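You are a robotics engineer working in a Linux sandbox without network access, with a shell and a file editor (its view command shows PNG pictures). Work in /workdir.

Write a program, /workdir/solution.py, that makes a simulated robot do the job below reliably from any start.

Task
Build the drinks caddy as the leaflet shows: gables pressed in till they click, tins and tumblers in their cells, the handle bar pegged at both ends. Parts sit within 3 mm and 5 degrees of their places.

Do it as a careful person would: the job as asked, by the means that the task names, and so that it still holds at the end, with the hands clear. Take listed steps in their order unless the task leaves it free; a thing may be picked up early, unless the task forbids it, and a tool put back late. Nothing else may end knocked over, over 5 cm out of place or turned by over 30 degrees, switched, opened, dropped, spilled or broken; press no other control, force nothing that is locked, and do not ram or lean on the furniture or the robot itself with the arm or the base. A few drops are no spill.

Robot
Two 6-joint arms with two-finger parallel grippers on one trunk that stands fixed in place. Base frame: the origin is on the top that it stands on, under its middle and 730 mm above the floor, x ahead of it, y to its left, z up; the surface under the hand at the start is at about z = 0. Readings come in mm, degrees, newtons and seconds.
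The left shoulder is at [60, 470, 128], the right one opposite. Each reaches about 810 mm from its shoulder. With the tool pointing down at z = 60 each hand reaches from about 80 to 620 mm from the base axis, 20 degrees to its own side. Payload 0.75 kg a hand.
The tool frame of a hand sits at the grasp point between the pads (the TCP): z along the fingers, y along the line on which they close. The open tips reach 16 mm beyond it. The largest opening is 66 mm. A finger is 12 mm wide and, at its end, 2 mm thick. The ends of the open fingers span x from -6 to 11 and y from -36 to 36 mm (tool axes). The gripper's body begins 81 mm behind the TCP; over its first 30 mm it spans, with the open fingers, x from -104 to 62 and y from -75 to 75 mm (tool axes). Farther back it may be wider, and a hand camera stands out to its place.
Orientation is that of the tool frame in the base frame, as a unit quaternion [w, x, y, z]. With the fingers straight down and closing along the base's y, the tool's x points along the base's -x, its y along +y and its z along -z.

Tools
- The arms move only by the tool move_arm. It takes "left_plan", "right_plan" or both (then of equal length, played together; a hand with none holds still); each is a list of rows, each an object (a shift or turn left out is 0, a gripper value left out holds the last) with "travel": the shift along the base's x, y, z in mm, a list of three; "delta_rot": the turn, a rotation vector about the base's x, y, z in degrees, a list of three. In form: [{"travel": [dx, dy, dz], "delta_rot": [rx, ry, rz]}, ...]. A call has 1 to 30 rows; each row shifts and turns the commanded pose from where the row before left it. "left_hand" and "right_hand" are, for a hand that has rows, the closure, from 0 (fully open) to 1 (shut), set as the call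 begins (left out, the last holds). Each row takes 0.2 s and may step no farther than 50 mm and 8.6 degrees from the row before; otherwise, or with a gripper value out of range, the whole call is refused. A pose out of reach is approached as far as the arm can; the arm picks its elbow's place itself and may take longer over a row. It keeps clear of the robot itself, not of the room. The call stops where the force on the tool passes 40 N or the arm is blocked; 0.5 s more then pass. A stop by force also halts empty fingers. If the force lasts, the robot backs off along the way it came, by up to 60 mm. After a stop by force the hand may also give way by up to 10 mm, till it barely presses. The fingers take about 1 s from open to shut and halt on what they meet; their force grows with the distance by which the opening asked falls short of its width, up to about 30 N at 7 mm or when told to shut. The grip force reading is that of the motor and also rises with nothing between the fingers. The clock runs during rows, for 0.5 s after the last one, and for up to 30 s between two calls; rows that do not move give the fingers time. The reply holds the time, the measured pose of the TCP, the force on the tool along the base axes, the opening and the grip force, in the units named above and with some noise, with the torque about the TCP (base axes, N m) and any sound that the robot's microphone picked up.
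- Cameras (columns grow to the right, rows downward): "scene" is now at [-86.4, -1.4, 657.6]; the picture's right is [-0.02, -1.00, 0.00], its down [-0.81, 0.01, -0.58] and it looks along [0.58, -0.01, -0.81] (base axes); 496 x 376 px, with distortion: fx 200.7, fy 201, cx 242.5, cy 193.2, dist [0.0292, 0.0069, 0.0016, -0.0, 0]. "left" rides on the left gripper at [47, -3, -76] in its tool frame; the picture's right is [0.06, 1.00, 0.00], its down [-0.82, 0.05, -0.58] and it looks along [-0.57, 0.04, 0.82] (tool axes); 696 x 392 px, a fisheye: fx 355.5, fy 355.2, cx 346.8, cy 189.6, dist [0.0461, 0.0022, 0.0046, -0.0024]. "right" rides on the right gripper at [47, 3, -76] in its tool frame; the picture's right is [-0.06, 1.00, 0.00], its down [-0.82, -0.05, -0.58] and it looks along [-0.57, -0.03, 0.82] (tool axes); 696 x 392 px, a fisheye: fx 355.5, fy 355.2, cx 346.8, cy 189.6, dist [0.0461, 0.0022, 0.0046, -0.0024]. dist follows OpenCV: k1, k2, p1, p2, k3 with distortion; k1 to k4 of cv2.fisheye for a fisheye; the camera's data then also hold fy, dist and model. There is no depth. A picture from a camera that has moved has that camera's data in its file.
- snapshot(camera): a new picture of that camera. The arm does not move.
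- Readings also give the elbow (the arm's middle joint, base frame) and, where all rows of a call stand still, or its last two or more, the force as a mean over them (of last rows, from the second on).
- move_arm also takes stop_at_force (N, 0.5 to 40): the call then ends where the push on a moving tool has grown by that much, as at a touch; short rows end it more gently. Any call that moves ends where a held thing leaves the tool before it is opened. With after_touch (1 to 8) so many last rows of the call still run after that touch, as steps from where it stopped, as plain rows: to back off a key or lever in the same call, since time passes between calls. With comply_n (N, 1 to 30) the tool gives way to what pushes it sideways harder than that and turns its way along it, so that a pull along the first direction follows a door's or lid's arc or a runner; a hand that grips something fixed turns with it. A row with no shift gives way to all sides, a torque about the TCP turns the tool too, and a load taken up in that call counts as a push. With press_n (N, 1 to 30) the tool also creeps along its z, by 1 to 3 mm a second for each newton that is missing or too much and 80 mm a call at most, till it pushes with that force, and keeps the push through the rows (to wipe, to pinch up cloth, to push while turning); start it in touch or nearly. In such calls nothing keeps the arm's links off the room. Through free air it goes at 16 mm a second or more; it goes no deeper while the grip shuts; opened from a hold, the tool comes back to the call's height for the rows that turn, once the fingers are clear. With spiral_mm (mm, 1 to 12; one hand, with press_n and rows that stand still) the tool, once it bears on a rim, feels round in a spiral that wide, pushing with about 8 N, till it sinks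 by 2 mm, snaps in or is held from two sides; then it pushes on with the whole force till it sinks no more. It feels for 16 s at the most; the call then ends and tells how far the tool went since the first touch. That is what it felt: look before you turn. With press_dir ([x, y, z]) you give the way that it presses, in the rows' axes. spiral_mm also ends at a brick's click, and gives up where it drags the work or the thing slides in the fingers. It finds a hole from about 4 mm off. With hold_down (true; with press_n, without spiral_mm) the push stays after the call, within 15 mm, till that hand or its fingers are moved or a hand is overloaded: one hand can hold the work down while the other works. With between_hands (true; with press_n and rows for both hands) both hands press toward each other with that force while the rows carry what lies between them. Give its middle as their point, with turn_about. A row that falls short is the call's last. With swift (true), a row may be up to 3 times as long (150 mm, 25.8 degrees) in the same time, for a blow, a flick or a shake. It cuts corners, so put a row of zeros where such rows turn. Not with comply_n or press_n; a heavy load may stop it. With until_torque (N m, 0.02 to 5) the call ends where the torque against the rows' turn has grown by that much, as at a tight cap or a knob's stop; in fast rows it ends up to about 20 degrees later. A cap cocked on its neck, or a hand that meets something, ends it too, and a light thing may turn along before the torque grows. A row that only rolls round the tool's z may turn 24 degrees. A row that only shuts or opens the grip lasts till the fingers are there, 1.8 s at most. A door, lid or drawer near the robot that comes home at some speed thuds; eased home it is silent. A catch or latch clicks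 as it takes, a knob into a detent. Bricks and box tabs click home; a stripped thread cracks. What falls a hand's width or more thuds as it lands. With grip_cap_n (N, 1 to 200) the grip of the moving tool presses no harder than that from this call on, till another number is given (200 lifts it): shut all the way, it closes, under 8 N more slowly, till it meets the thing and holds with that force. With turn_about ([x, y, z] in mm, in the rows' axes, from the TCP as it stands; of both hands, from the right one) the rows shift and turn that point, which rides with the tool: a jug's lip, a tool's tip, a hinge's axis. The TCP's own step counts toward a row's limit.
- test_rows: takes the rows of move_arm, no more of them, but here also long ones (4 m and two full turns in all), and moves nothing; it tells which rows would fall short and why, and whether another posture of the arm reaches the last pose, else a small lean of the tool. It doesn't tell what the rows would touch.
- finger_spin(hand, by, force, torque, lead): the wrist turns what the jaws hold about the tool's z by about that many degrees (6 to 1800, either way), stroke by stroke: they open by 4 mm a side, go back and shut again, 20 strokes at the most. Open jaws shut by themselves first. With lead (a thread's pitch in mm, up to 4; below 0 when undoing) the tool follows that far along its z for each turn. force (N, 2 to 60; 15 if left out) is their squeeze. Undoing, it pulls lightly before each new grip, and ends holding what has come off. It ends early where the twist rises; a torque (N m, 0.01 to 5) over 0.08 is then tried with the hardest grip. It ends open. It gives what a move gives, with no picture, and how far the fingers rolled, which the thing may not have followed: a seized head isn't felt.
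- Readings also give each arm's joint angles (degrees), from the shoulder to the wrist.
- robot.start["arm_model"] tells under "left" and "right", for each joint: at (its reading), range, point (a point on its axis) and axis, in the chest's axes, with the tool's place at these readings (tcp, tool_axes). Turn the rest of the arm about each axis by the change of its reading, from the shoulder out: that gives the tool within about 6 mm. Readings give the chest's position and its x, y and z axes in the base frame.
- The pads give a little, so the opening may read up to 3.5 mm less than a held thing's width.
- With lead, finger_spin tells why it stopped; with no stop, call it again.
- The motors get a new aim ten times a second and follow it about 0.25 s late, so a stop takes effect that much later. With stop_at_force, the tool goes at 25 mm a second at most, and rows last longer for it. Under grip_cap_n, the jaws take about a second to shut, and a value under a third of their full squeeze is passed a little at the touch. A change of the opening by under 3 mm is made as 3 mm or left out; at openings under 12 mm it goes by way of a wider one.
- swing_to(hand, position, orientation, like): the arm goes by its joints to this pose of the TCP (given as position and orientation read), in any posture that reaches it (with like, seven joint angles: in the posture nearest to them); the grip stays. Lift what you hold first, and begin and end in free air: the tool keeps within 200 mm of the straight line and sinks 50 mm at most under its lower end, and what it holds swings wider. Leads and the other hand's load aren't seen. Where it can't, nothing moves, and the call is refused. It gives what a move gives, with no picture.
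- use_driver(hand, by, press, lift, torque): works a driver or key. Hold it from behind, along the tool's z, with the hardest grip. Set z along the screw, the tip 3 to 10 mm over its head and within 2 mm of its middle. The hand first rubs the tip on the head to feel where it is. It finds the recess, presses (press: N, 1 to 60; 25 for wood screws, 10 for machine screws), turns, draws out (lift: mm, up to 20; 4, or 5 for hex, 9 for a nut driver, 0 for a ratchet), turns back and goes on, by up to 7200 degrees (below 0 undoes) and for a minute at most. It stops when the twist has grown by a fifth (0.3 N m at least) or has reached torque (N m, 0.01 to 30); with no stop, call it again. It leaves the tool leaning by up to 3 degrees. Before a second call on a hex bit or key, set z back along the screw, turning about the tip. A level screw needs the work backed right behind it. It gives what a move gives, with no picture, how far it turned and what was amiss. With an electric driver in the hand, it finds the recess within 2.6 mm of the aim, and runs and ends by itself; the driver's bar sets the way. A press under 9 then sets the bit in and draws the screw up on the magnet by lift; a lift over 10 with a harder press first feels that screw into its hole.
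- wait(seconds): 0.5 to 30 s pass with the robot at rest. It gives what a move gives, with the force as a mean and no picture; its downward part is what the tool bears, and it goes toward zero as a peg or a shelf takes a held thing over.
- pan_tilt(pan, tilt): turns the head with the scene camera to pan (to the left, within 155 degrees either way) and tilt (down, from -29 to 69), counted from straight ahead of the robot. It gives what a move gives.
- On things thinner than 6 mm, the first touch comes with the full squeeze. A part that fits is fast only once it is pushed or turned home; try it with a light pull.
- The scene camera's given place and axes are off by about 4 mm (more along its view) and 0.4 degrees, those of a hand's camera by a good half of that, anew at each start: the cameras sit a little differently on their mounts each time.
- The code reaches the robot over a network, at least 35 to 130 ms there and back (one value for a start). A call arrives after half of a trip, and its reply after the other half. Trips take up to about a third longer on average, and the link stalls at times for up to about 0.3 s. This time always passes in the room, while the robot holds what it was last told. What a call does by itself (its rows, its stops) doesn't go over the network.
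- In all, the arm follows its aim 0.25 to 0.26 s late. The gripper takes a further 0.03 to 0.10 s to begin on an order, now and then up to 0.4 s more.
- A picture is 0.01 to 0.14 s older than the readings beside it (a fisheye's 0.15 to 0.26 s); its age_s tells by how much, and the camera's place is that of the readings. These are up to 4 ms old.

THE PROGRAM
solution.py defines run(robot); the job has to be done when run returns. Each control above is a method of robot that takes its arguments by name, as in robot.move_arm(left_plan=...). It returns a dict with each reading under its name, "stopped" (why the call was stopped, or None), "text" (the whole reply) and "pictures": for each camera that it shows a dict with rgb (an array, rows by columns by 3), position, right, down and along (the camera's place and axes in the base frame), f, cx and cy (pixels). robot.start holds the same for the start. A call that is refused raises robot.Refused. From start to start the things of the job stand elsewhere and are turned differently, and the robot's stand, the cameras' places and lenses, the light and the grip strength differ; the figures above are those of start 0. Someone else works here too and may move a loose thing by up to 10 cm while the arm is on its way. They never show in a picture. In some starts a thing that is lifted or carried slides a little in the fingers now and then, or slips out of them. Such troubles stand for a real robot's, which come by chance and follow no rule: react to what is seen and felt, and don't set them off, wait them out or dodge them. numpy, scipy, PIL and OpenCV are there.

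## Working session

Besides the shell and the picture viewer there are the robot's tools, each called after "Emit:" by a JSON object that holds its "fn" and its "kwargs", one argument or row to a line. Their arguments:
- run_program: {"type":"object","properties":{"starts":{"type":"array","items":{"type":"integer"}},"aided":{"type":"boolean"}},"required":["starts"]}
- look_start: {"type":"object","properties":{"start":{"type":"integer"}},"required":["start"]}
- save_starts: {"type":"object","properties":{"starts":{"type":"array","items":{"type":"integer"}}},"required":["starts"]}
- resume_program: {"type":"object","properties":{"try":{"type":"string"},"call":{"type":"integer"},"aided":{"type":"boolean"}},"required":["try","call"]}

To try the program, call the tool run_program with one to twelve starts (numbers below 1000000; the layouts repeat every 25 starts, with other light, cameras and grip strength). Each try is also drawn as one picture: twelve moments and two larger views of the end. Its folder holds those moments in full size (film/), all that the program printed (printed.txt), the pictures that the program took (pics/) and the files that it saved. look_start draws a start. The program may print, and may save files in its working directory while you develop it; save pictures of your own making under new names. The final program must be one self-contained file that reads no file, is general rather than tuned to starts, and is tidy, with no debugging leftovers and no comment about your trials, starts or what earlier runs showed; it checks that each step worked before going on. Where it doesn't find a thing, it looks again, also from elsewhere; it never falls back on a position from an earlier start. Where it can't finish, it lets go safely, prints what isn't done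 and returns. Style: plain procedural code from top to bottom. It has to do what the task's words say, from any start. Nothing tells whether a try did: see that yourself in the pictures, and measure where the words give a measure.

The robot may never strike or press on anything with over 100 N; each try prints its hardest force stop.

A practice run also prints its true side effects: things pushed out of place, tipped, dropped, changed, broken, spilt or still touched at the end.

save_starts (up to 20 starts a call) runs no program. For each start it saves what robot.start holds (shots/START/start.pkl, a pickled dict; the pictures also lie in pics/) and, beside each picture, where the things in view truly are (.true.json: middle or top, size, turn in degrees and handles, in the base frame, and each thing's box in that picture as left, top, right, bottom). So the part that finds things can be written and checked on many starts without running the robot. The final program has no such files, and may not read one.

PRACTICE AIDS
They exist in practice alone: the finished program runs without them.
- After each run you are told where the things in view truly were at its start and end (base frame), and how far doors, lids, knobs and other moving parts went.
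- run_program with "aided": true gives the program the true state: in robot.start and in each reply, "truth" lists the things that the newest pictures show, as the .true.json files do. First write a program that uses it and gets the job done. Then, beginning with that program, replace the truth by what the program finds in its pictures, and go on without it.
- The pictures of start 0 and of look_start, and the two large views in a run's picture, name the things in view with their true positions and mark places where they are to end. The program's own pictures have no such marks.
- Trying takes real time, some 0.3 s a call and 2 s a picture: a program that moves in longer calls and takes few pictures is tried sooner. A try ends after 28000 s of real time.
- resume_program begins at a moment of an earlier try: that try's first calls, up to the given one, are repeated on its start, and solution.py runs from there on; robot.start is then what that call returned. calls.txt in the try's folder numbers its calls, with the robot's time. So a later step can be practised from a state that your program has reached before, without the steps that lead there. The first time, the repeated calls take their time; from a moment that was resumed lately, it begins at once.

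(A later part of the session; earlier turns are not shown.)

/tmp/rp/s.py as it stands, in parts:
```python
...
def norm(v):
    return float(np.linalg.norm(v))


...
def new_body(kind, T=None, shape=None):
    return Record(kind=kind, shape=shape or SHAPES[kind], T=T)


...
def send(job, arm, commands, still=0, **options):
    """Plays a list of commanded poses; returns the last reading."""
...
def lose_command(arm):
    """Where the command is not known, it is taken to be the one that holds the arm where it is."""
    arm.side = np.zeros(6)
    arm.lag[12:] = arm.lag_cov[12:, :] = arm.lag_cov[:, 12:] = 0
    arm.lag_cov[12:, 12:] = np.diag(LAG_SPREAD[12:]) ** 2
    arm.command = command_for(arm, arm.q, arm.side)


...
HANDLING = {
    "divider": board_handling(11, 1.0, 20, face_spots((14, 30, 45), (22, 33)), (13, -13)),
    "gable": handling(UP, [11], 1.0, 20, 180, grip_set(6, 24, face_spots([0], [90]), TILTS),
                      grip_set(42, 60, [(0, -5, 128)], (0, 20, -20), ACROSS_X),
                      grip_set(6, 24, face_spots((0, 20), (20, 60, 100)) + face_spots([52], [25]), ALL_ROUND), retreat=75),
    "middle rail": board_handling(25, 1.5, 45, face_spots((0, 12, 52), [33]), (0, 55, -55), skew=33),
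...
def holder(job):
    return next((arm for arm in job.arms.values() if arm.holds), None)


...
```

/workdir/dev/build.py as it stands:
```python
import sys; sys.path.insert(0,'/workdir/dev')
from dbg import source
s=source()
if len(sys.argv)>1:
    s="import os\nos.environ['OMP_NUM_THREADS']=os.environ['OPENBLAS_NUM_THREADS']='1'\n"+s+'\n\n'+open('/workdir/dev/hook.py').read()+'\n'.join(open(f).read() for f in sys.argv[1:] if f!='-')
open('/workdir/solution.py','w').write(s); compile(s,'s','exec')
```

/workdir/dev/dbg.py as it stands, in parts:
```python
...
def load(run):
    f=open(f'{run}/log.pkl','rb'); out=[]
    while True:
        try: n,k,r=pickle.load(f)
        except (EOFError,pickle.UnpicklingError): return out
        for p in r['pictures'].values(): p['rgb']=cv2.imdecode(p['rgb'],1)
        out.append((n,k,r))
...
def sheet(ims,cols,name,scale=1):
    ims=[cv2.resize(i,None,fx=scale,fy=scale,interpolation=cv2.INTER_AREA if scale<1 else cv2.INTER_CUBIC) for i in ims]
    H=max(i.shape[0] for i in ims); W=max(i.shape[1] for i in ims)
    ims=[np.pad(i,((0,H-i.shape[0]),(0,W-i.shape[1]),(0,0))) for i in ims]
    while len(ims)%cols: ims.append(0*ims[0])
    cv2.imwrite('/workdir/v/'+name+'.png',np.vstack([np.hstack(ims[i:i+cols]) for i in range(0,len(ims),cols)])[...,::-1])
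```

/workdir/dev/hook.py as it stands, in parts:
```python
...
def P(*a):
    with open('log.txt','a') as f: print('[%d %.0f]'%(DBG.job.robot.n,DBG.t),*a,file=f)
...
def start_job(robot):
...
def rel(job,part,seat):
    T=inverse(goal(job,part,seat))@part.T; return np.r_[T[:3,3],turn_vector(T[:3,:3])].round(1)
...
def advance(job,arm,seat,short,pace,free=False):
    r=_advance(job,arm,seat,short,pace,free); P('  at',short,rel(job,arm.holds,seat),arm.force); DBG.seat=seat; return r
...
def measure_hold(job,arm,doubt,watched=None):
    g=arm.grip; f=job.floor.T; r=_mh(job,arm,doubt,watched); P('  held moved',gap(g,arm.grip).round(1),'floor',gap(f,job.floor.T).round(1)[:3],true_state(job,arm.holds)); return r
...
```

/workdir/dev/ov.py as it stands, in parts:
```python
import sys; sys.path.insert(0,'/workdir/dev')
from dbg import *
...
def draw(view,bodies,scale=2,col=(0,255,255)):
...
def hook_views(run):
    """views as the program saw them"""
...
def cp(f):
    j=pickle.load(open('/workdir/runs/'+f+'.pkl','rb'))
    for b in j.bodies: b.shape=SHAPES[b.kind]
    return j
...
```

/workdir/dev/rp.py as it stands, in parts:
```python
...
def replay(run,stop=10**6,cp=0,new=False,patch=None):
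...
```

View /workdir/v/a.png

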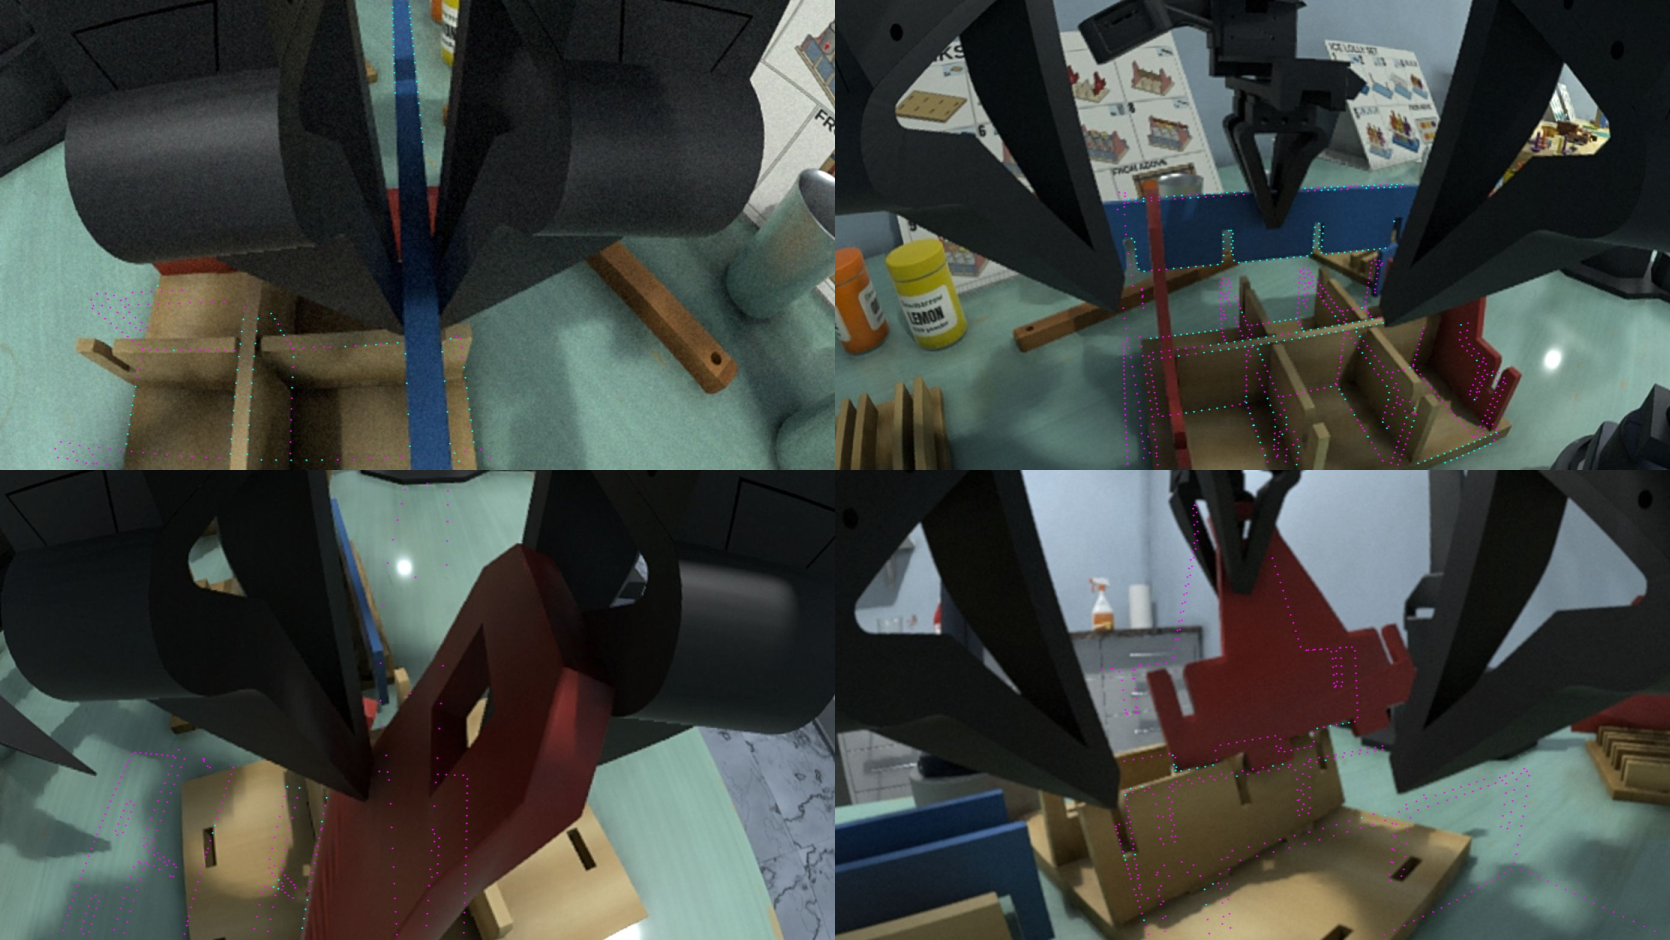

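```bash
cd /workdir && grep -h after runs/035_start103/log.txt | tr '\n' ' '; cat > dev/lk.py <<'EOF'
"""lk.py RUN call.. : raw pictures with the believed bodies drawn (nearest pictures to these calls)"""
import sys,glob; sys.path.insert(0,'/workdir/dev')
from ov import *
run=glob.glob('/workdir/runs/'+sys.argv[1]+'*')[0]; V=hook_views(run); ims=[]; sc=0.6; cols=2
for a in sys.argv[2:]:
    if a[0]=='s': sc=float(a[1:]); continue
    if a[0]=='c': cols=int(a[1:]); continue
    lo,hi=(list(map(int,a.split('-')))*2)[:2]
    for v in V:
        if lo<=v.call<=hi:
            im=draw(v,[new_body(k,T) for k,T in v.k['bodies'] if T is not None]); cv2.putText(im,'%d %s %s'%(v.call,v.camera,v.who),(10,40),0,1.2,(255,255,0),2); ims.append(im)
sheet(ims,cols,'a',sc)
EOF
python dev/lk.py 035_start103 109-113 s0.45 c3; cat > /tmp/t.py <<'EOF'
import sys,glob; sys.path.insert(0,'/workdir/dev')
from ov import *
L=[x for x in load(glob.glob('/workdir/runs/035_start103')[0]) if x[0]!='note']
for i in range(118,123):
    n,k,r=L[i]; print(i,n,r.get('left_position'),r.get('left_force'),r.get('left_grip_width'))
p=np.array(L[119][2]['left_position'])
print((p+np.cumsum([x['travel'] for x in L[120][1]['left_plan']],0)).round()[::2])
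EOF
python /tmp/t.py
```

```text
[82 193] after [210. 144.  -9.] [109 239] after [210. 144.  -8.] [120 265] STOP stopped in row 27 (left hand): the force on the tool passed its limit at 40 N (the readings are from after the stop); the commanded pose is now the me [120 265] KEY stopped in row 27 (left hand) the force on the tool passed its limit at 40 N (the readings are from after the stop); the commanded pose is now the measured one [186 404] after [122. 134.  20.] 118 move_arm [290.3, 510.4, 119.8] [1.3, 0.4, 8.4] 4.9
119 move_arm [289.5, 510.1, 164.0] [0.0, 0.3, -6.9] 4.9
120 move_arm [141.7, 159.3, 169.9] [9.6, 4.2, 6.7] 6.5
121 move_arm [120.5, 154.1, 164.1] [10.1, 12.1, 32.3] 20.9
122 move_arm [117.5, 153.4, 163.1] [7.7, 11.0, 34.8] 22.8
[[289. 510. 163.]
 [294. 500. 183.]
 [306. 455. 185.]
 [309. 408. 186.]
 [303. 360. 187.]
 [287. 312. 188.]
 [262. 266. 188.]
 [227. 225. 188.]
 [184. 189. 188.]
 [134. 162. 187.]
 [111. 153. 187.]
 [110. 156. 152.]
 [110. 155. 135.]
 [110. 155. 135.]]
```

View /workdir/v/a.png

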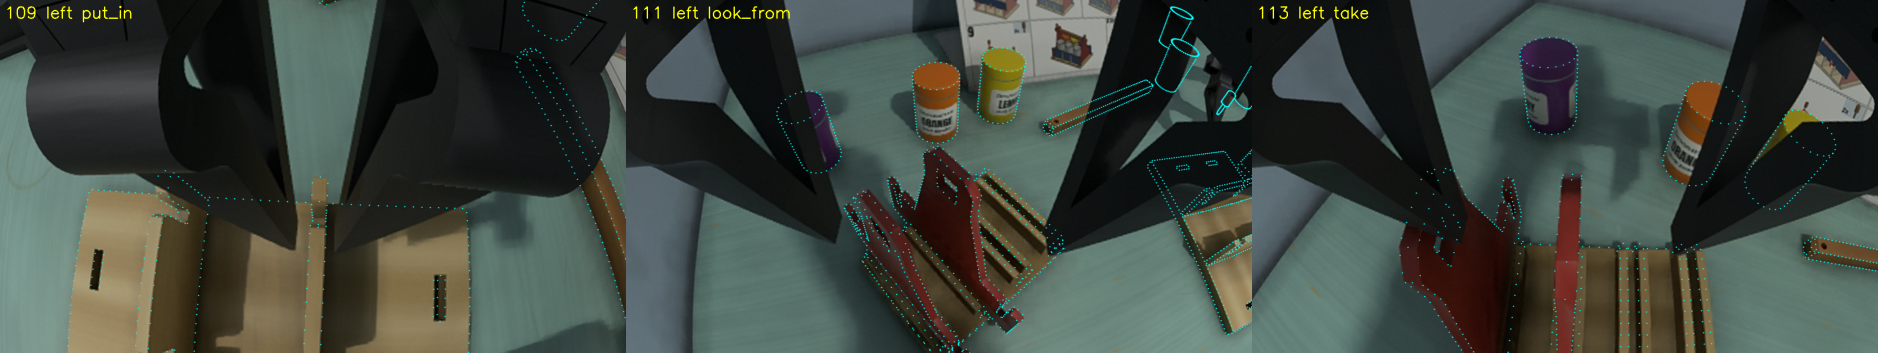

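```bash
cd /workdir && grep -n "^def " src/d_motion.py | tr '\n' ' ' | sed 's/def //g'; sed -n '/^def take_reading/,/^def plain_detours/p' src/d_motion.py | grep -v '^$' | sed -n '1,200p'
```

```text
17:new_arm(hand, reading): 27:tool(arm, q=None): 32:postures(arm, poses): 37:joints_for(arm, T, spare=0.0): 43:arm_bodies(arm, q=None): 50:carry(arm): 55:take_reading(job, reading): 65:weight_shares(q): 71:command_for(arm, q, side): 77:learn_lag(arm, sliding, distance): 94:send(job, arm, commands, still=0, **options): 116:check_hold(job, arm): 123:group_of(job, base): 128:lose(job, body): 135:lose_command(arm): 143:eased(size): 150:line(arm, A, B, pace): 160:sweep(hand, a, b, pace): 168:follow(job, arm, path, still=1, free=True, **options): 181:go(job, arm, target, pace=30, **options): 185:bear_on(job, arm, q, force): 192:back_off(job, arm, distance): 200:closure(arm, width): 204:set_opening(job, arm, width, **options): 222:hand_points(opening, held=None, grip=None): 230:placed_bodies(job): 234:fixed_obstacles(job, but): 238:obstacles(job, arm): 242:above_ground(job, points): 248:room_for(job, points, radii, bodies, enough): 263:clearance(job, arm, path, points, bodies, enough=30.0, margins=0.0): 277:raised(arm, q, level): 288:plain_detours(arm, start, goal): 298:winding_detours(start, goal, is_free): 320:rows_through(arm, stops, pace): 330:route(job, arm, goal, winding): 350:travel(job, arm, target, winding=False, **options): 359:park(job, arm): def take_reading(job, reading):
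    for arm in job.arms.values():
        arm.q = read_joints(arm.hand, reading)
        arm.opening = reading[arm.hand + "_grip_width"]
        arm.force = np.array(reading[arm.hand + "_force"])
        carry(arm)
    job.clicks += str(reading.get("heard")).count("snap")
    return reading
def weight_shares(q):
    """How each joint's sag and friction compare with those at a middling reach."""
    lever = (0.55 * math.sin(math.radians(q[1] + 11)) + 0.45 * math.sin(math.radians(q[1] + q[2]))) / 0.75
    return np.array([1, lever, 1, 1, 1, 1]), np.array([1, 0.4 + 0.6 * abs(lever), 1, 1, 1, 1])
def command_for(arm, q, side):
    """The command under which the joints come to rest at q, when they get there from that side."""
    hanging, rubbing = weight_shares(q)
    return moved(forward(arm.hand, q + side * rubbing * arm.lag[6:12] - hanging * arm.lag[:6]), -arm.lag[12:])
def learn_lag(arm, sliding, distance):
    """Updates the lag model from the joints that were sliding when the arm came to rest."""
    aimed = solve_joints(arm.hand, moved(arm.command, arm.lag[12:]))
    if spare_of(aimed) < -5:
        return
    hanging, rubbing = weight_shares(arm.q)
    to_joints = np.linalg.inv(jacobian(arm.hand, arm.q))
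    arm.lag_cov[12:, 12:] += np.diag((0.35 + min(distance, 300) / 90) * SCATTER) ** 2
    H = np.hstack([np.diag(hanging), -np.diag(rubbing * arm.side), to_joints])
    miss = wrap(arm.q - aimed) - H[:, :12] @ arm.lag[:12]
    noise = to_joints * SCATTER ** 2 @ to_joints.T + np.diag(np.where(sliding, 0.03, FRICTION) ** 2)
    gain = arm.lag_cov @ H.T @ np.linalg.inv(H @ arm.lag_cov @ H.T + noise)
    arm.lag = arm.lag + gain @ miss
    arm.lag[6:12] = arm.lag[6:12].clip(0.4 * FRICTION, 2 * FRICTION)
    arm.lag_cov = arm.lag_cov - gain @ H @ arm.lag_cov
def send(job, arm, commands, still=0, **options):
    """Plays a list of commanded poses; returns the last reading."""
    rows, last = [], arm.command
    for command in commands:
        step = gap(last, command)
        count = int(max(norm(step[:3]) / 49, norm(step[3:]) / 8.5)) + 1
        rows += [step / count] * count
        last = command
    rows += [np.zeros(6)] * still
    for batch in np.array_split(rows, math.ceil(len(rows) / 30)):
        plan = [{"travel": row[:3].tolist(), "delta_rot": row[3:].tolist()} for row in batch]
        reading = take_reading(job, job.robot.move_arm(**{arm.hand + "_plan": plan}, **options))
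        for row in batch:
            arm.command = moved(arm.command, row)
        reading["stopped"] = reading["stopped"] or reading.get("cut short")
        if reading["stopped"]:
            lose_command(arm)
            break
    check_hold(job, arm)
    return reading
def check_hold(job, arm):
    if arm.holds and arm.opening < 0.4 * arm.hold.width:
        part, arm.holds = arm.holds, None
        lose(job, part)
        raise Trouble(f"the {part.kind} slipped out of the fingers")
def group_of(job, base):
    """A body with all that stands on or in it."""
    return [base] + [body for body in job.bodies if body.base is base]
def lose(job, body):
    """Forgets where a thing is, with all that it carries."""
    body.last_seen, body.base, body.done = body.T, None, False
    for part in group_of(job, body):
        part.T = None
def lose_command(arm):
    """Where the command is not known, it is taken to be the one that holds the arm where it is."""
    arm.side = np.zeros(6)
    arm.lag[12:] = arm.lag_cov[12:, :] = arm.lag_cov[:, 12:] = 0
    arm.lag_cov[12:, 12:] = np.diag(LAG_SPREAD[12:]) ** 2
    arm.command = command_for(arm, arm.q, arm.side)
def eased(size):
    """The shares of a way at which rows end, easing in and out; at full speed it would take size rows."""
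    count = math.ceil(size) + (2 if size > 1 else 0)
    speeds = np.minimum(1, np.minimum(np.arange(1, count + 1) / 2, np.arange(count, 0, -1) ** 2 / 6))
    return np.cumsum(speeds) / speeds.sum()
def line(arm, A, B, pace):
    """Joint angles, a row apart, on the straight way from A to B."""
    step = gap(A, B)
    size = max(norm(step[:3]) / pace, norm(step[3:]) / min(7.5, pace / 3), 0.1)
    path = [joints_for(arm, moved(A, step * share)) for share in eased(size)]
    if any(q is None for q in path):
        raise NoWay(f"a pose is out of the {arm.hand} arm's reach")
    return path
def sweep(hand, a, b, pace):
    """Joint angles, a row apart, on the even way from one posture to another."""
    spots = np.array([forward(hand, a + (b - a) * share)[:3, 3] for share in np.linspace(0, 1, 5)])
    length = np.linalg.norm(np.diff(spots, axis=0), axis=1).sum()
    turned = max(np.abs(b - a).max(), norm(gap(forward(hand, a), forward(hand, b))[3:]))
    return [a + (b - a) * share for share in eased(max(length / pace, turned / 7.5, 0.1))]
def follow(job, arm, path, still=1, free=True, **options):
    """Leads the arm through joint angles. With free, it touches nothing and the lag is learnt."""
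    commands, before, start = [], arm.q, arm.q
    for q in path:
        arm.side = (arm.side + (q - before) / (0.03 + 0.1 * FRICTION)).clip(-1, 1)
        commands.append(command_for(arm, q, arm.side))
        before = q
    reading = send(job, arm, commands, still, **options)
    if free and still and not reading["stopped"]:
        learn_lag(arm, (arm.q - start) * arm.side > 0.1, 7 * np.abs(arm.q - start).max())
    return reading
def go(job, arm, target, pace=30, **options):
    return follow(job, arm, line(arm, tool(arm), target, pace), **options)
def bear_on(job, arm, q, force):
    """Pushes on what the tool touches in a posture, leading each joint by as much as it gives under that force."""
    give = COMPLIANCE * (np.degrees(jacobian(arm.hand, q)[:3]).T @ force / 1000)
    start, end = solve_joints(arm.hand, np.array([arm.command, command_for(arm, q + give, arm.side)]))
    return send(job, arm, [forward(arm.hand, start + (end - start) * share) for share in np.linspace(0.15, 1, 7)], still=3)
def back_off(job, arm, distance):
    """Draws the tool back along its fingers, or as far as the arm can."""
    for share in (1, 0.8, 0.6, 0.4):
        target = tool(arm) @ pose(-share * distance * UP)
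        if joints_for(arm, target, 1) is not None:
            return go(job, arm, target, 10, free=False, still=2)
def closure(arm, width):
    return {arm.hand + "_hand": min(1.0, max(0.0, 1 - width / FULL_OPENING))}
def set_opening(job, arm, width, **options):
    return send(job, arm, [], 1, **closure(arm, width), **options)
# ---------------------------------------------------------------- keeping clear
POST = make_shape("dark", [round_piece((60, 0), (60, 30), sides=8), box(-130, 40, -40, 40, 30, 560),
                           box(-200, 20, -110, 110, 540, 780)], 0)
PALM_POINTS = np.vstack([PALM.marks[PALM.marks[:, 2] > -150],
                         [(x, y + x / 4, -68) for x in (-20, -7, 7, 20) for y in range(-64, 65, 13)],
                         [(x + y / 4, y, -82) for x in range(-100, -35, 9) for y in (-12, 0, 12)]])
LINK_SPOTS = np.linspace(0, 1, 7)[:, None]
BEND_RADIUS = 62.0
WALL_WAYS = np.array([[1, 0], [0, 1], [0, -1]])
CELL, CORNER = 10.0, np.array([-250.0, -900.0])
NOWHERE = Record(heights=np.full((1, 1), -1e3), walls=np.full(3, 1e4))
def hand_points(opening, held=None, grip=None):
    """Points on a hand, and on what it holds, in the tool's frame."""
    points = [finger.marks + [0, side * opening / 2, 0] for side, finger in zip((-1, 1), FINGERS)] + [PALM_POINTS]
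    if held:
        points.append(apply(inverse(grip), held.shape.marks[::3]))
    return np.vstack(points)
def placed_bodies(job):
    return [body for body in job.bodies if body.T is not None]
def fixed_obstacles(job, but):
    return [body for body in placed_bodies(job) if not among(body, but)] + [new_body("post", np.eye(4), POST)]
def obstacles(job, arm):
    return fixed_obstacles(job, [arm.holds]) + arm_bodies(job.arms[OTHER[arm.hand]])
def above_ground(job, points):
    """How high points lie above the table and the strange things on it."""
    cells = ((points[..., :2] - CORNER) / CELL).round().astype(int).clip(0, np.array(job.heights.shape) - 1)
    return points[..., 2] - job.heights[cells[..., 0], cells[..., 1]]
def room_for(job, points, radii, bodies, enough):
    """The least distance, up to enough, from some balls to the table, walls, strange things and those bodies."""
    to_walls = (job.walls - points[:, :2] @ WALL_WAYS.T).min(1)
    room = min(enough, (np.minimum(above_ground(job, points), to_walls) - radii).min())
    for body in bodies:
        corners = apply(body.T, body.shape.corners)
        slack = (radii + enough)[:, None]
        near = np.flatnonzero(((points > corners.min(0) - slack) & (points < corners.max(0) + slack)).all(1))
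        if len(near):
            wary = 12 if body.shape.colour == "dark" else 0
            depth = depth_in(body.shape, apply(inverse(body.T), points[near]))
            room = min(room, (depth - radii[near]).min() - wary)
    return room
def clearance(job, arm, path, points, bodies, enough=30.0, margins=0.0):
    """The least room, beyond any margins, that an arm has on a path, with those points in its tool's frame."""
    balls = []
    for q in path:
        T, joints, _ = chain(arm.hand, q + arm.offsets)
        bend = joints[0] + rz(q[0]) @ ry(q[1]) @ (ELBOW[2] * UP)
        balls.append(np.vstack([apply(T, points), joints[2] + LINK_SPOTS * (joints[3] - joints[2]), apply(T, [0, 0, -160]), bend]))
    balls = apply(arm.base, balls)
    radii = np.r_[np.zeros(len(points)), np.full(len(LINK_SPOTS) + 1, 42.0), BEND_RADIUS] + np.broadcast_to(margins, len(path))[:, None]
    gripper = balls[:, :len(points)] - SHOULDER[arm.hand]
    own_base = np.maximum(np.hypot(gripper[..., 0], gripper[..., 1]) - 80, gripper[..., 2] - 50) - radii[:, :len(points)]
    return min(own_base.min(), room_for(job, balls.reshape(-1, 3), radii.ravel(), bodies, enough))
def raised(arm, q, level):
    """The posture with the tool lifted to a level, and drawn in if it has to be."""
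    T = tool(arm, q)
    inward = unit((SHOULDER[arm.hand] - T[:3, 3]) * [1, 1, 0])
    for pull in range(0, 200, 25):
        lifted = joints_for(arm, shifted(T, max(0, level - T[2, 3]) * UP + pull * inward), 3)
        if lifted is not None and np.abs(lifted - q).max() < 90:
            return lifted
    return q
def plain_detours(arm, start, goal):
```

```bash
cd /workdir && ./lg 035_start105 "after" 48 | grep -v checkpoint | cut -c1-110
```

```text
[92 226] after [251 3 69]
[92 226] ==== divider
[94 231] fit 26 confirm pl:31 di:67 ga:81 ga:80 all:64 err 0.9 firm 0.49
[96 237] fit 27 confirm pl:39 di:79 ga:37 ga:83 all:55 err 0.6 firm 0.35
[96 237] fit 28 confirm pl:39 di:79 ga:38 ga:83 all:55 err 0.6 firm 0.39
[96 237] grasp divider left 6 [166.7 247.3 20.8] lean 0 tool [-0.46 -0.21 -0.87]
[101 247] got [-0.2 0 -0 0 0.1 0 ] 4.8
[108 270] fit 29 measure_hold fl:88 di:66 di:57 all:71 err 0.9 firm 0.43
[108 270] held moved [-0.9 0.2 -0.7 0.2 0.2 0.1] floor [-0 -0.7 -0.1] 
[109 271] at 27 [2.2 -2.3 24.1 -0.6 -0.3 -0.2] [-1.1 7.5 0.5]
[110 272] at 19 [-1.1 1.6 21.3 0.2 0.4 -0.1] [-1 0.7 2.9]
[112 272] fit 30 measure_hold fl:86 di:66 di:54 all:70 err 0.9 firm 0.32
[112 272] held moved [-0 0 0.2 0.1 0 -0 ] floor [0 0 0.3] 
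[113 275] at 15.5 [-1 2 17.3 0.1 0.2 -0 ] [-0.6 1.3 2.5]
[114 277] at 13 [-0.5 2.1 15.4 0.2 0.2 -0.4] [-1.2 -1.5 4.3]
[115 278] at 16 [1 -1.2 13.4 -0.2 -0.5 0.1] [-1 -0.4 -2.7]
[116 279] at 13 [-0.4 1.6 14.7 0.3 0.2 -0.1] [1.1 -2.5 2.6]
[117 280] at 16 [0.4 1 15 -0 -0 -0.2] [-0.3 2.6 -5.5]
[118 281] at 13 [-0.7 0.4 15.2 0.1 0.3 -0.1] [-0.2 -3 2.4]
[119 283] at 5 [-1.8 2 10.7 0.4 0.7 -0.2] [-1.3 -2.2 11.4]
[120 285] at 19 [-0.7 0.7 21.1 0.2 0.2 -0.1] [-0.4 0.6 -6 ]
[122 285] fit 31 measure_hold fl:84 di:67 di:55 all:70 err 0.9 firm 0.33
[122 285] held moved [0.5 0 -0.9 0.2 0.7 0 ] floor [0.4 -0.4 0.6] 
[123 288] at 15.5 [-0.6 1 18.9 0.8 0.2 -0.1] [0.1 -1 3.4]
[124 290] at 13 [0.3 -0.7 13.4 0.1 -0.1 0.3] [-1.3 6.9 0.6]
[125 291] at 5 [-1.2 1.8 10.8 0.2 0.4 -0.1] [-1 1 8.3]
[126 293] at 19 [-0.2 0.8 19.7 -0.1 0.2 -0.4] [-0.2 -0.2 -7 ]
[128 293] fit 32 measure_hold fl:87 di:62 di:54 all:68 err 1.2 firm 0.31
[128 293] held moved [-0.3 -0 0.6 0.1 0 0 ] floor [-0.4 0.2 -0.3] 
[129 296] at 15.5 [-0.4 0.8 19.5 0.3 0.4 0 ] [1.6 -7.7 0.5]
[130 298] at 13 [0.6 -0.1 12.4 -0.1 -0.1 0 ] [-0.3 -0.4 3.8]
[131 300] at 5 [-1.5 1.8 10.7 0.3 0.5 -0.1] [-2.6 -1.4 12.6]
[132 301] at 19 [0.2 -0.5 17.2 -0.3 -0 -0.1] [0.2 0.5 -6.4]
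[134 301] fit 33 measure_hold fl:84 di:68 di:56 all:70 err 1.5 firm 0.29
[134 301] held moved [-0.4 0.1 -0.6 0.1 0.5 -0 ] floor [-0.4 0.2 0.1] 
[135 304] at 15.5 [-0.1 0.5 17.8 0.3 -0.2 -0.3] [1.8 -7.2 -0.9]
[136 306] at 13 [-0.5 0.3 12.5 -0.1 0.1 0.1] [-0.1 -0.6 4.1]
[137 308] at 5 [-2.2 1.8 11.2 0.1 0.8 -0.3] [-2 -1 14.2]
[138 309] at 19 [0.7 -1.1 16 -0.4 -0 -0.1] [1.1 0 -6.4]
[140 309] fit 34 measure_hold fl:83 di:66 di:59 all:70 err 1.2 firm 0.35
[140 309] held moved [0.4 -0 0.5 0.3 0.4 0 ] floor [0.6 -0.4 -0.2] 
[141 312] at 15.5 [-0 -0 17 0.1 -0.1 0.2] [0.8 -8.4 -1 ]
[142 313] at 13 [0.8 -0 12.3 0 0.1 -0.2] [-0.4 0.2 3.3]
[143 315] at 5 [-0.5 1.7 10.8 0.4 0.4 -0.4] [-3.1 5.5 11.3]
[144 317] at 19 [0.2 -1.5 15.5 -0.3 -0.1 0.2] [1.8 -0.6 -7.4]
[146 317] fit 35 measure_hold fl:83 di:66 di:56 all:70 err 0.9 firm 0.31
[146 317] held moved [-0.1 -0 -0.2 0 0.2 -0 ] floor [0.5 -0.7 -0 ] 
```

```bash
cd /workdir && ./lg 035_start103 "TROUBLE" 60 | grep -v -E "checkpoint| at |held moved" | cut -c1-120 | head -32; echo; ./tr 035_start104 4 1 4;  echo; ./lg 035_start106 "==== side rail" 70 | grep -v -E "checkpoint| at |held moved|measure_offer|got" | cut -c1-120 | head -40
```

```text
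[120 265] TROUBLE gable the left arm was stopped on its way ['set_in', 'arrive', 'reach', 'travel']
[120 265] ==== gable
[124 272] fit 33 measure_hold ga:6 all:5 err 1.0 firm 0.00
[124 272] TROUBLE gable the caddy is not where it was ['set_in', 'arrive']
[124 272] ==== gable
[135 292] handover from left
[139 306] fit 34 measure_offer ga:39 all:39 err 0.8 firm 0.00
[142 309] fit 35 measure_offer ga:33 all:33 err 1.0 firm 0.00
[143 311] grasp gable right 6 [362.7 27.1 118.1] lean 71 tool [0.02 0.98 -0.2 ]
[148 318] got [-0.5 0 -0.1 0 -0.1 0 ] 5.3
[150 323] handover from right
[151 325] TROUBLE gable the left arm finds no free way ['hand_over', 'hand_over', 'travel', 'route']
[156 340] ==== gable
[158 346] fit 36 confirm pl:48 ga:71 all:60 err 0.6 firm 0.52
[160 351] fit 37 confirm pl:38 ga:75 all:46 err 0.7 firm 0.13
[160 351] grasp gable left 6 [270.2 548.2 20.6] lean 0 tool [0 0 -1]
[165 360] got [-0.9 0 -0.8 0 0.1 0 ] 4.9
[171 383] fit 38 measure_hold ga:68 all:71 err 1.0 firm 0.22
[175 386] fit 39 measure_hold ga:71 all:71 err 0.6 firm 0.01
[180 396] KEY heard snap
[180 396] bear [-0 -0 -5] [0.1 0.8 0.2 0.3 0.1 0.1] [2.9 -1.2 15.9]
[181 398] bear [0 0 0] [0.1 1 0.2 0.3 0.1 0.1] [-2.2 6.4 4.9]
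[183 398] fit 40 measure_hold ga:72 all:73 err 0.5 firm 0.33
[186 404] fit 41 confirm all:74 err 0.5 firm 0.70
[186 404] after [122 134 20]
[186 404] ==== gable
[188 408] fit 42 confirm ga:0 all:0 err 0.4 firm 0.00
[188 408] TROUBLE gable the gable is gone from its place ['take', 'confirm']
[188 408] ==== gable
[203 434] patch [518 -229 25] gable (([507., -267., 2]), ([0.58, 0.82, 0 ]))
[203 434] ==== gable
[203 434] Traceback (most recent call last):

[195 373] ==== middle rail
[198 383] fit 45 confirm ra:31 mi:89 si:81 si:83 all:69 err 1.3 firm 0.62
[201 390] fit 46 confirm ra:33 mi:91 si:65 si:73 all:62 err 1.2 firm 0.36
[201 390] grasp middle rail right 6 [256.6 -217.6 11.1] lean 1 tool [-0.08 0.24 -0.97]
[206 399] TROUBLE middle rail the fingers met something on their way to the middle rail ['take', 'grasp', 'grasp']
[206 399] ==== middle rail
--
[451 820] fit 99 measure_hold tu:81 all:70 err 1.0 firm 0.67
[451 820] held moved [0.3 -0 -0.5 0.5 1.5 0.1] floor [-0.1 -0 0.3] 
[454 824] fit 100 confirm all:77 err 2.0 firm 0.71
[454 824] seats [('tum', [0.0, -2.8, 0.5])]
[454 824] TROUBLE tumbler the tumbler is off its place ['check_seats', 'check_seats']
[454 824] ==== tumbler
--
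[564 1006] after [210 41 61]
[564 1006] ==== peg
[567 1021] fit 125 confirm pe:45 all:45 err 1.1 firm 0.20
[569 1025] fit 126 confirm pe:30 all:30 err 1.0 firm 0.06
[569 1025] TROUBLE peg the peg is gone from its place ['take', 'confirm']
[569 1025] ==== peg
[569 1025] TROUBLE peg no arm can get at the peg []
[569 1025] ==== peg

[206 431] ==== side rail
[208 439] fit 50 confirm ra:36 si:82 si:85 all:64 err 1.1 firm 0.59
[210 442] fit 51 confirm ra:34 si:87 si:77 all:58 err 1.0 firm 0.48
[210 442] grasp side rail right 6 [165.9 -211.6 10.1] lean 1 tool [-0.15 0.21 -0.97]
[221 470] fit 52 measure_hold si:91 all:84 err 0.8 firm 0.87
[225 474] fit 53 measure_hold si:86 all:82 err 1.2 firm 0.76
[231 481] fit 54 measure_hold si:92 all:78 err 1.0 firm 0.92
[234 486] fit 55 confirm all:78 err 0.9 firm 0.75
[234 486] after [193 61 88]
[234 486] ==== side rail
[236 493] fit 56 confirm ra:53 si:76 all:61 err 2.1 firm 0.48
[238 496] fit 57 confirm ra:40 si:86 all:54 err 3.3 firm 0.43
[238 496] grasp side rail right 6 [126.4 -232.4 7 ] lean 0 tool [-0.01 0 -1 ]
[244 506] handover from right
[254 535] grasp side rail left 6 [358.6 8.1 160.6] lean 74 tool [-0.4 -0.92 0.06]
[261 547] handover from left
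[271 568] grasp side rail right 6 [385.6 -45.7 200 ] lean 66 tool [-0.09 0.91 -0.4 ]
[278 580] handover from right
[287 598] grasp side rail left 6 [353.5 12.7 156.2] lean 73 tool [-0.38 -0.92 0.08]
[294 610] handover from left
[304 631] grasp side rail right 6 [384.2 -43.4 201.2] lean 66 tool [-0.09 0.91 -0.41]
[311 642] TROUBLE side rail no arm can take the side rail to its place []
[311 642] ==== side rail
[311 642] handover from right
[320 660] grasp side rail left 6 [352.8 13.6 157.7] lean 74 tool [-0.38 -0.92 0.06]
[327 672] handover from left
[337 694] grasp side rail right 6 [385.8 -44.8 200.2] lean 66 tool [-0.09 0.91 -0.41]
[344 706] handover from right
[353 724] grasp side rail left 6 [352.9 12.5 156.3] lean 74 tool [-0.36 -0.93 0.07]
[360 736] handover from left
[370 756] grasp side rail right 6 [385.1 -44.7 201.9] lean 67 tool [-0.08 0.91 -0.4 ]
[377 768] TROUBLE side rail no arm can take the side rail to its place []
```

```bash
cd /workdir && python - <<'EOF'
import sys; sys.path.insert(0,'/workdir/dev')
from dbg import *
import glob
def rd(p): return cv2.imread(glob.glob(p)[0])[...,::-1]
sheet([rd('/workdir/runs/035_start105/fits/032_%d*.jpg'%i)[:, 200:1200] for i in (0,1)],2,'a',0.9)
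EOF
```

```text
(no output)
```

View /workdir/v/a.png

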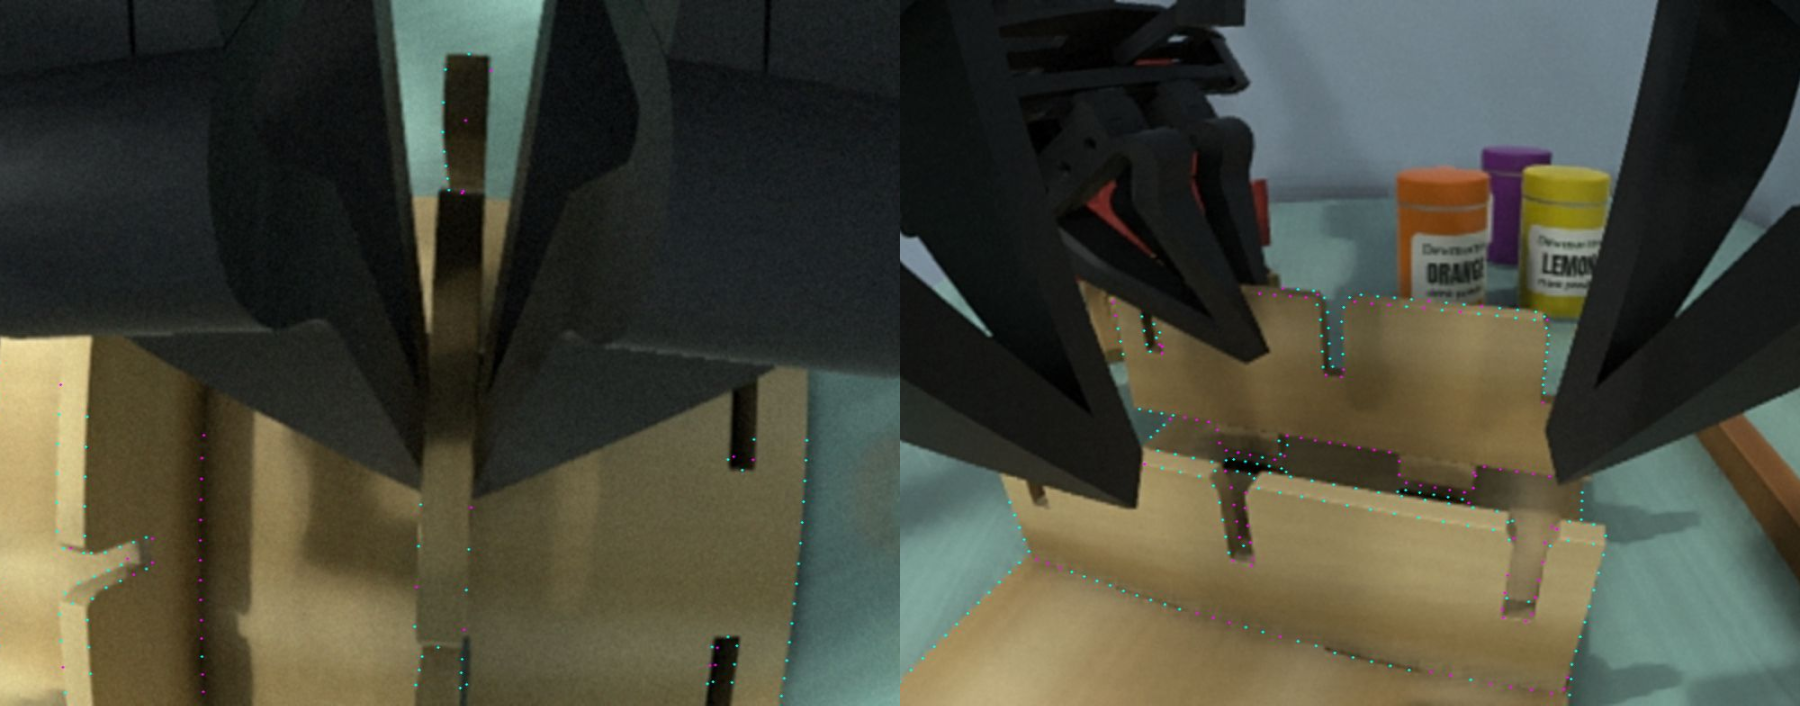

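```bash
cd /workdir && cat >> dev/rp.py <<'EOF'
def mkcp(run,stop,cp=0):
    ns,job,fr=replay(run,stop,cp); d=glob.glob('/workdir/runs/'+run+'*')[0]
    os.chdir(d); P=ns['P']; ns['P']=lambda *a:None; job.robot.n=stop-ns['DBG'].off; ns['checkpoint'](job); os.chdir('/workdir')
    open('/workdir/dev/resume.txt','w').write(d+'/cp_%d.pkl'%stop); return ns,job,fr
if __name__=='__main__': mkcp(sys.argv[1],*map(int,sys.argv[2:]))
EOF
python dev/rp.py 035_start105 124 92 && cat > dev/x7.py <<'EOF'
def run(robot):
    job=start_job(robot); arm=holder(job); seat=job.plan.seat
    seat=min((seat@t for t in HANDLING['divider'].turns),key=lambda s:norm(rel(job,arm.holds,s)[3:]))
    P(arm.q,arm.side,arm.lag)
    for short in (12,11,10,9,7,5):
        advance(job,arm,seat,short,3); P(arm.q,arm.side)
        if short in(11,5): measure_hold(job,arm,1.5); P(rel(job,arm.holds,seat))
EOF
python dev/build.py dev/x7.py
```

```text
ended: Stop('end')
```

Emit:
{"fn": "resume_program", "kwargs": {
  "try": "035_start105",
  "call": 124,
  "aided": true
}}

```text
start 105: the program ran to its end; ended at 299 s after 10 calls; force stops 0; side effects: caddy divider0 is still touched; picture: runs/036_start105/film.png
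truly, at the start (base frame, mm): caddy floor middle [263.0, 2.0, 6.0], turned 1.0 degrees; divider middle [165.0, 247.0, 41.0], turned -66.0 degrees; side rail middle [210.0, -261.0, 35.0], turned -97.0 degrees; handle peg middle [352.0, -249.0, 40.0], turned 83.0 degrees; divider middle [184.0, 206.0, 41.0], turned -66.0 degrees; side rail middle [254.0, -267.0, 35.0], turned -97.0 degrees; handle peg middle [305.0, -403.0, 26.0], turned 176.0 degrees; middle rail middle [299.0, -272.0, 35.0], turned -97.0 degrees; handle bar middle [417.0, -42.0, 8.0], turned -95.0 degrees; orange powder tin middle [330.0, 212.0, 44.0], turned -76.0 degrees; steel tumbler middle [491.0, -187.0, 42.0], turned 90.0 degrees; lemon powder tin middle [407.0, 220.0, 44.0], turned -96.0 degrees; steel tumbler middle [496.0, -278.0, 42.0], turned -127.0 degrees; berry powder tin middle [408.0, 324.0, 44.0], turned -31.0 degrees; steel tumbler middle [461.0, -449.0, 42.0], turned -74.0 degrees; gable middle [128.0, 329.0, 89.0], turned -66.0 degrees
truly, at the end (base frame, mm): caddy floor middle [250.0, 3.0, 6.0], turned 68.0 degrees; divider middle [262.0, 30.0, 43.0], turned 69.0 degrees; side rail middle [210.0, -261.0, 35.0], turned -97.0 degrees; handle peg middle [352.0, -249.0, 40.0], turned 83.0 degrees; divider middle [238.0, -28.0, 32.0], turned 69.0 degrees; side rail middle [254.0, -267.0, 35.0], turned -97.0 degrees; handle peg middle [305.0, -403.0, 26.0], turned 176.0 degrees; middle rail middle [299.0, -272.0, 35.0], turned -97.0 degrees; handle bar middle [417.0, -42.0, 8.0], turned -95.0 degrees; orange powder tin middle [330.0, 212.0, 44.0], turned -76.0 degrees; steel tumbler middle [491.0, -187.0, 42.0], turned 90.0 degrees; lemon powder tin middle [407.0, 220.0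, 44.0], turned -96.0 degrees; steel tumbler middle [496.0, -278.0, 42.0], turned -127.0 degrees; berry powder tin middle [408.0, 324.0, 44.0], turned -31.0 degrees; steel tumbler middle [461.0, -449.0, 42.0], turned -74.0 degrees; gable middle [128.0, 330.0, 89.0], turned -66.0 degrees
```

```bash
cd /workdir && ./lg 036 "." 30; python - <<'EOF'
import sys; sys.path.insert(0,'/workdir/dev')
from dbg import *
import glob
def rd(p): return cv2.imread(glob.glob(p)[0])[...,::-1]
sheet([rd('/workdir/runs/036*/fits/00%d_1*.jpg'%i)[400:640, 400:950] for i in (1,2)]+[cv2.resize(cv2.imread(f)[::-1,::-1,::-1],None,fx=2,fy=2,interpolation=cv2.INTER_CUBIC)[400:640, 400:950] for f in sorted(glob.glob('/workdir/runs/036*/pics/*right*.png'))[-2:]],2,'a',1.6)
EOF
```

```text
[0 0] [-79.78 16.6 106.6 39.27 45.78 99.21] [-1 1 1 1 -1 -1] [-0.02 1.3 0.18 0.08 0.05 0.01 0.09 1.16 0.37 0.07 0.21 0.12 -0.51 2.17 -5.36 -0.1 0.09 0.03]
[1 291] at 12 [-0.6 0 13.3 0 0.2 0.1] [0.6 -1 3.2]
[1 291] [-79.85 16.72 106.59 39.76 45.63 98.96] [-1 1 1 1 -1 -1]
[2 292] at 11 [-0.5 0.7 12.9 0.1 0.3 -0 ] [1 -1.5 4.5]
[2 292] [-79.91 16.77 106.67 39.94 45.42 98.78] [0.02 1 1 -1 -1 1 ]
[4 292] fit 1 measure_hold fl:83 di:64 di:59 all:69 err 1.0 firm 0.32
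[4 292] held moved [-0.4 -0 0.7 0.4 -0.2 -0.1] floor [-0.4 0.3 -0.7] TRUE divider [263.0, 31.0, 45.0] tilt 0 believed [264.8 30.6 44.9]
[4 292] [-2.1 0.9 13.4 -0.5 0.4 -0.1]
[5 294] at 10 [-0 1.2 11.5 0 0.2 -0 ] [0.8 -5.9 0.4]
[5 294] [-79.82 16.77 106.88 39.65 44.92 98.75] [1 0.04 1 -1 -1 -1 ]
[6 296] at 9 [-0.2 1 10.7 0.1 0.1 -0 ] [-0.7 0.4 4.7]
[6 296] [-79.72 16.78 106.98 39.57 44.7 98.78] [1 0.93 1 -1 -1 -0.43]
[7 297] at 7 [-0.5 1.6 10.7 0.3 0.3 -0.1] [-2.6 2.5 8.8]
[7 297] [-79.77 16.8 107.08 39.89 44.46 98.41] [1 1 1 1 -1 -1]
[8 299] at 5 [-0.7 1.8 10.8 0.3 0.4 -0.1] [-3 2 11.3]
[8 299] [-79.78 16.8 107.09 39.98 44.41 98.36] [1 1 1 1 -1 -1]
[10 299] fit 2 measure_hold fl:83 di:69 di:58 all:72 err 1.3 firm 0.30
[10 299] held moved [0 -0 -0.2 0.4 0.2 -0.1] floor [0.2 0.2 0.2] TRUE divider [262.0, 30.0, 43.0] tilt 1 believed [264.5 30.1 43 ]
[10 299] [-1.8 2 11.3 -0.2 0.1 0.1]
```

View /workdir/v/a.png

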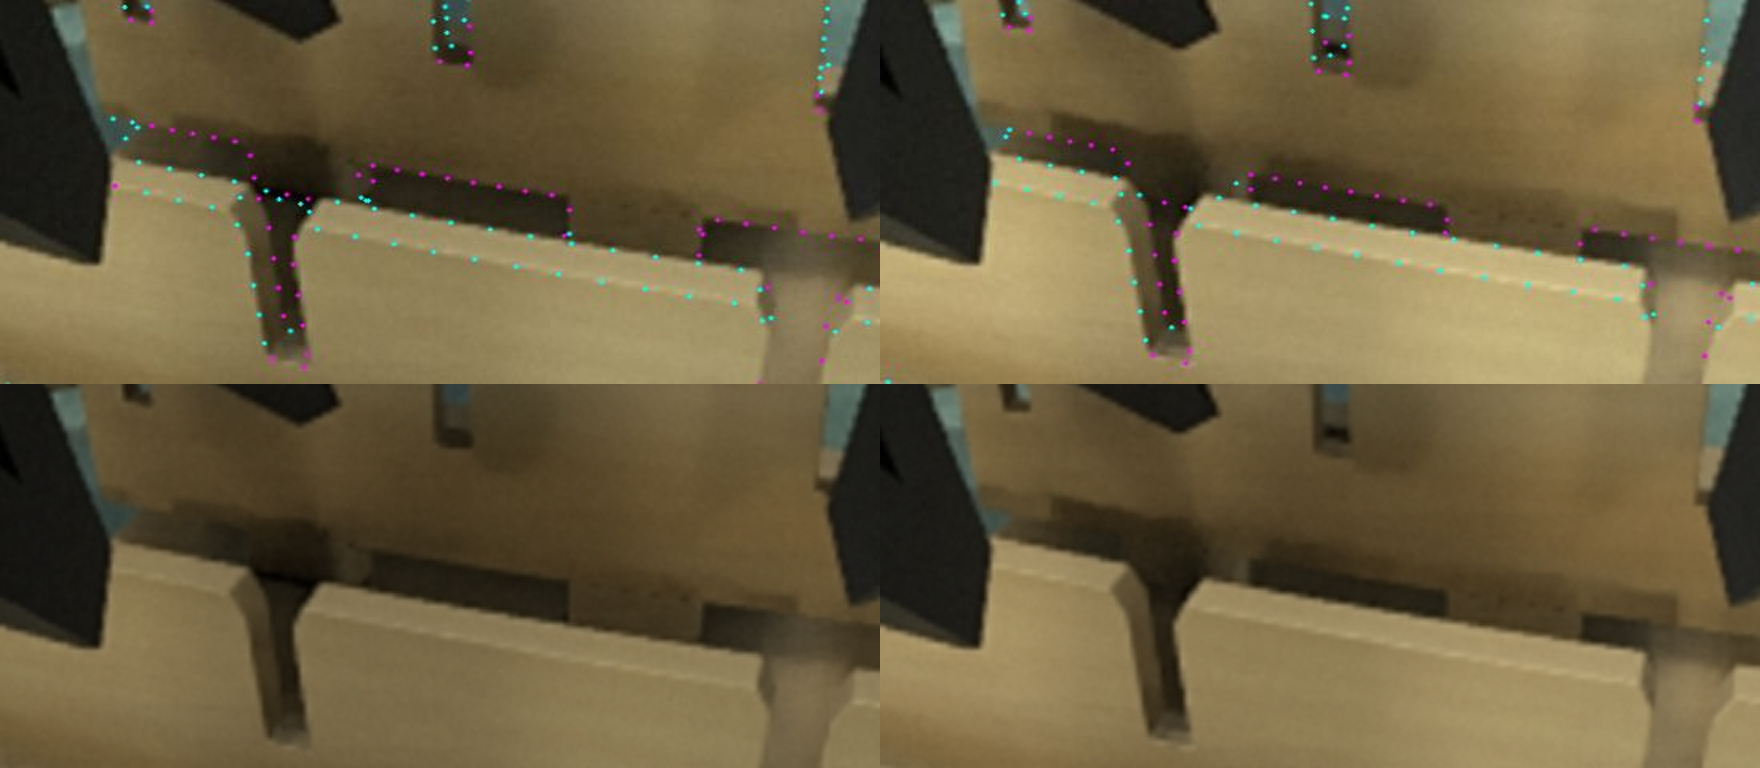

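```bash
cd /workdir && cat > dev/x7.py <<'EOF'
def run(robot):
    job=start_job(robot); arm=holder(job); seat=job.plan.seat
    seat=min((seat@t for t in HANDLING['divider'].turns),key=lambda s:norm(rel(job,arm.holds,s)[3:]))
    advance(job,arm,seat,9,3)
    r=send(job,arm,[],10,press_n=6,spiral_mm=4,press_dir=[0,0,-1]); P(r['text'][:700].replace('\n','|')); lose_command(arm)
    P(rel(job,arm.holds,seat),arm.force)
    measure_hold(job,arm,1.5); P(rel(job,arm.holds,seat))
    advance(job,arm,seat,0,3)
    measure_hold(job,arm,1.5); P(rel(job,arm.holds,seat))
EOF
python dev/build.py dev/x7.py
```

```text
(no output)
```

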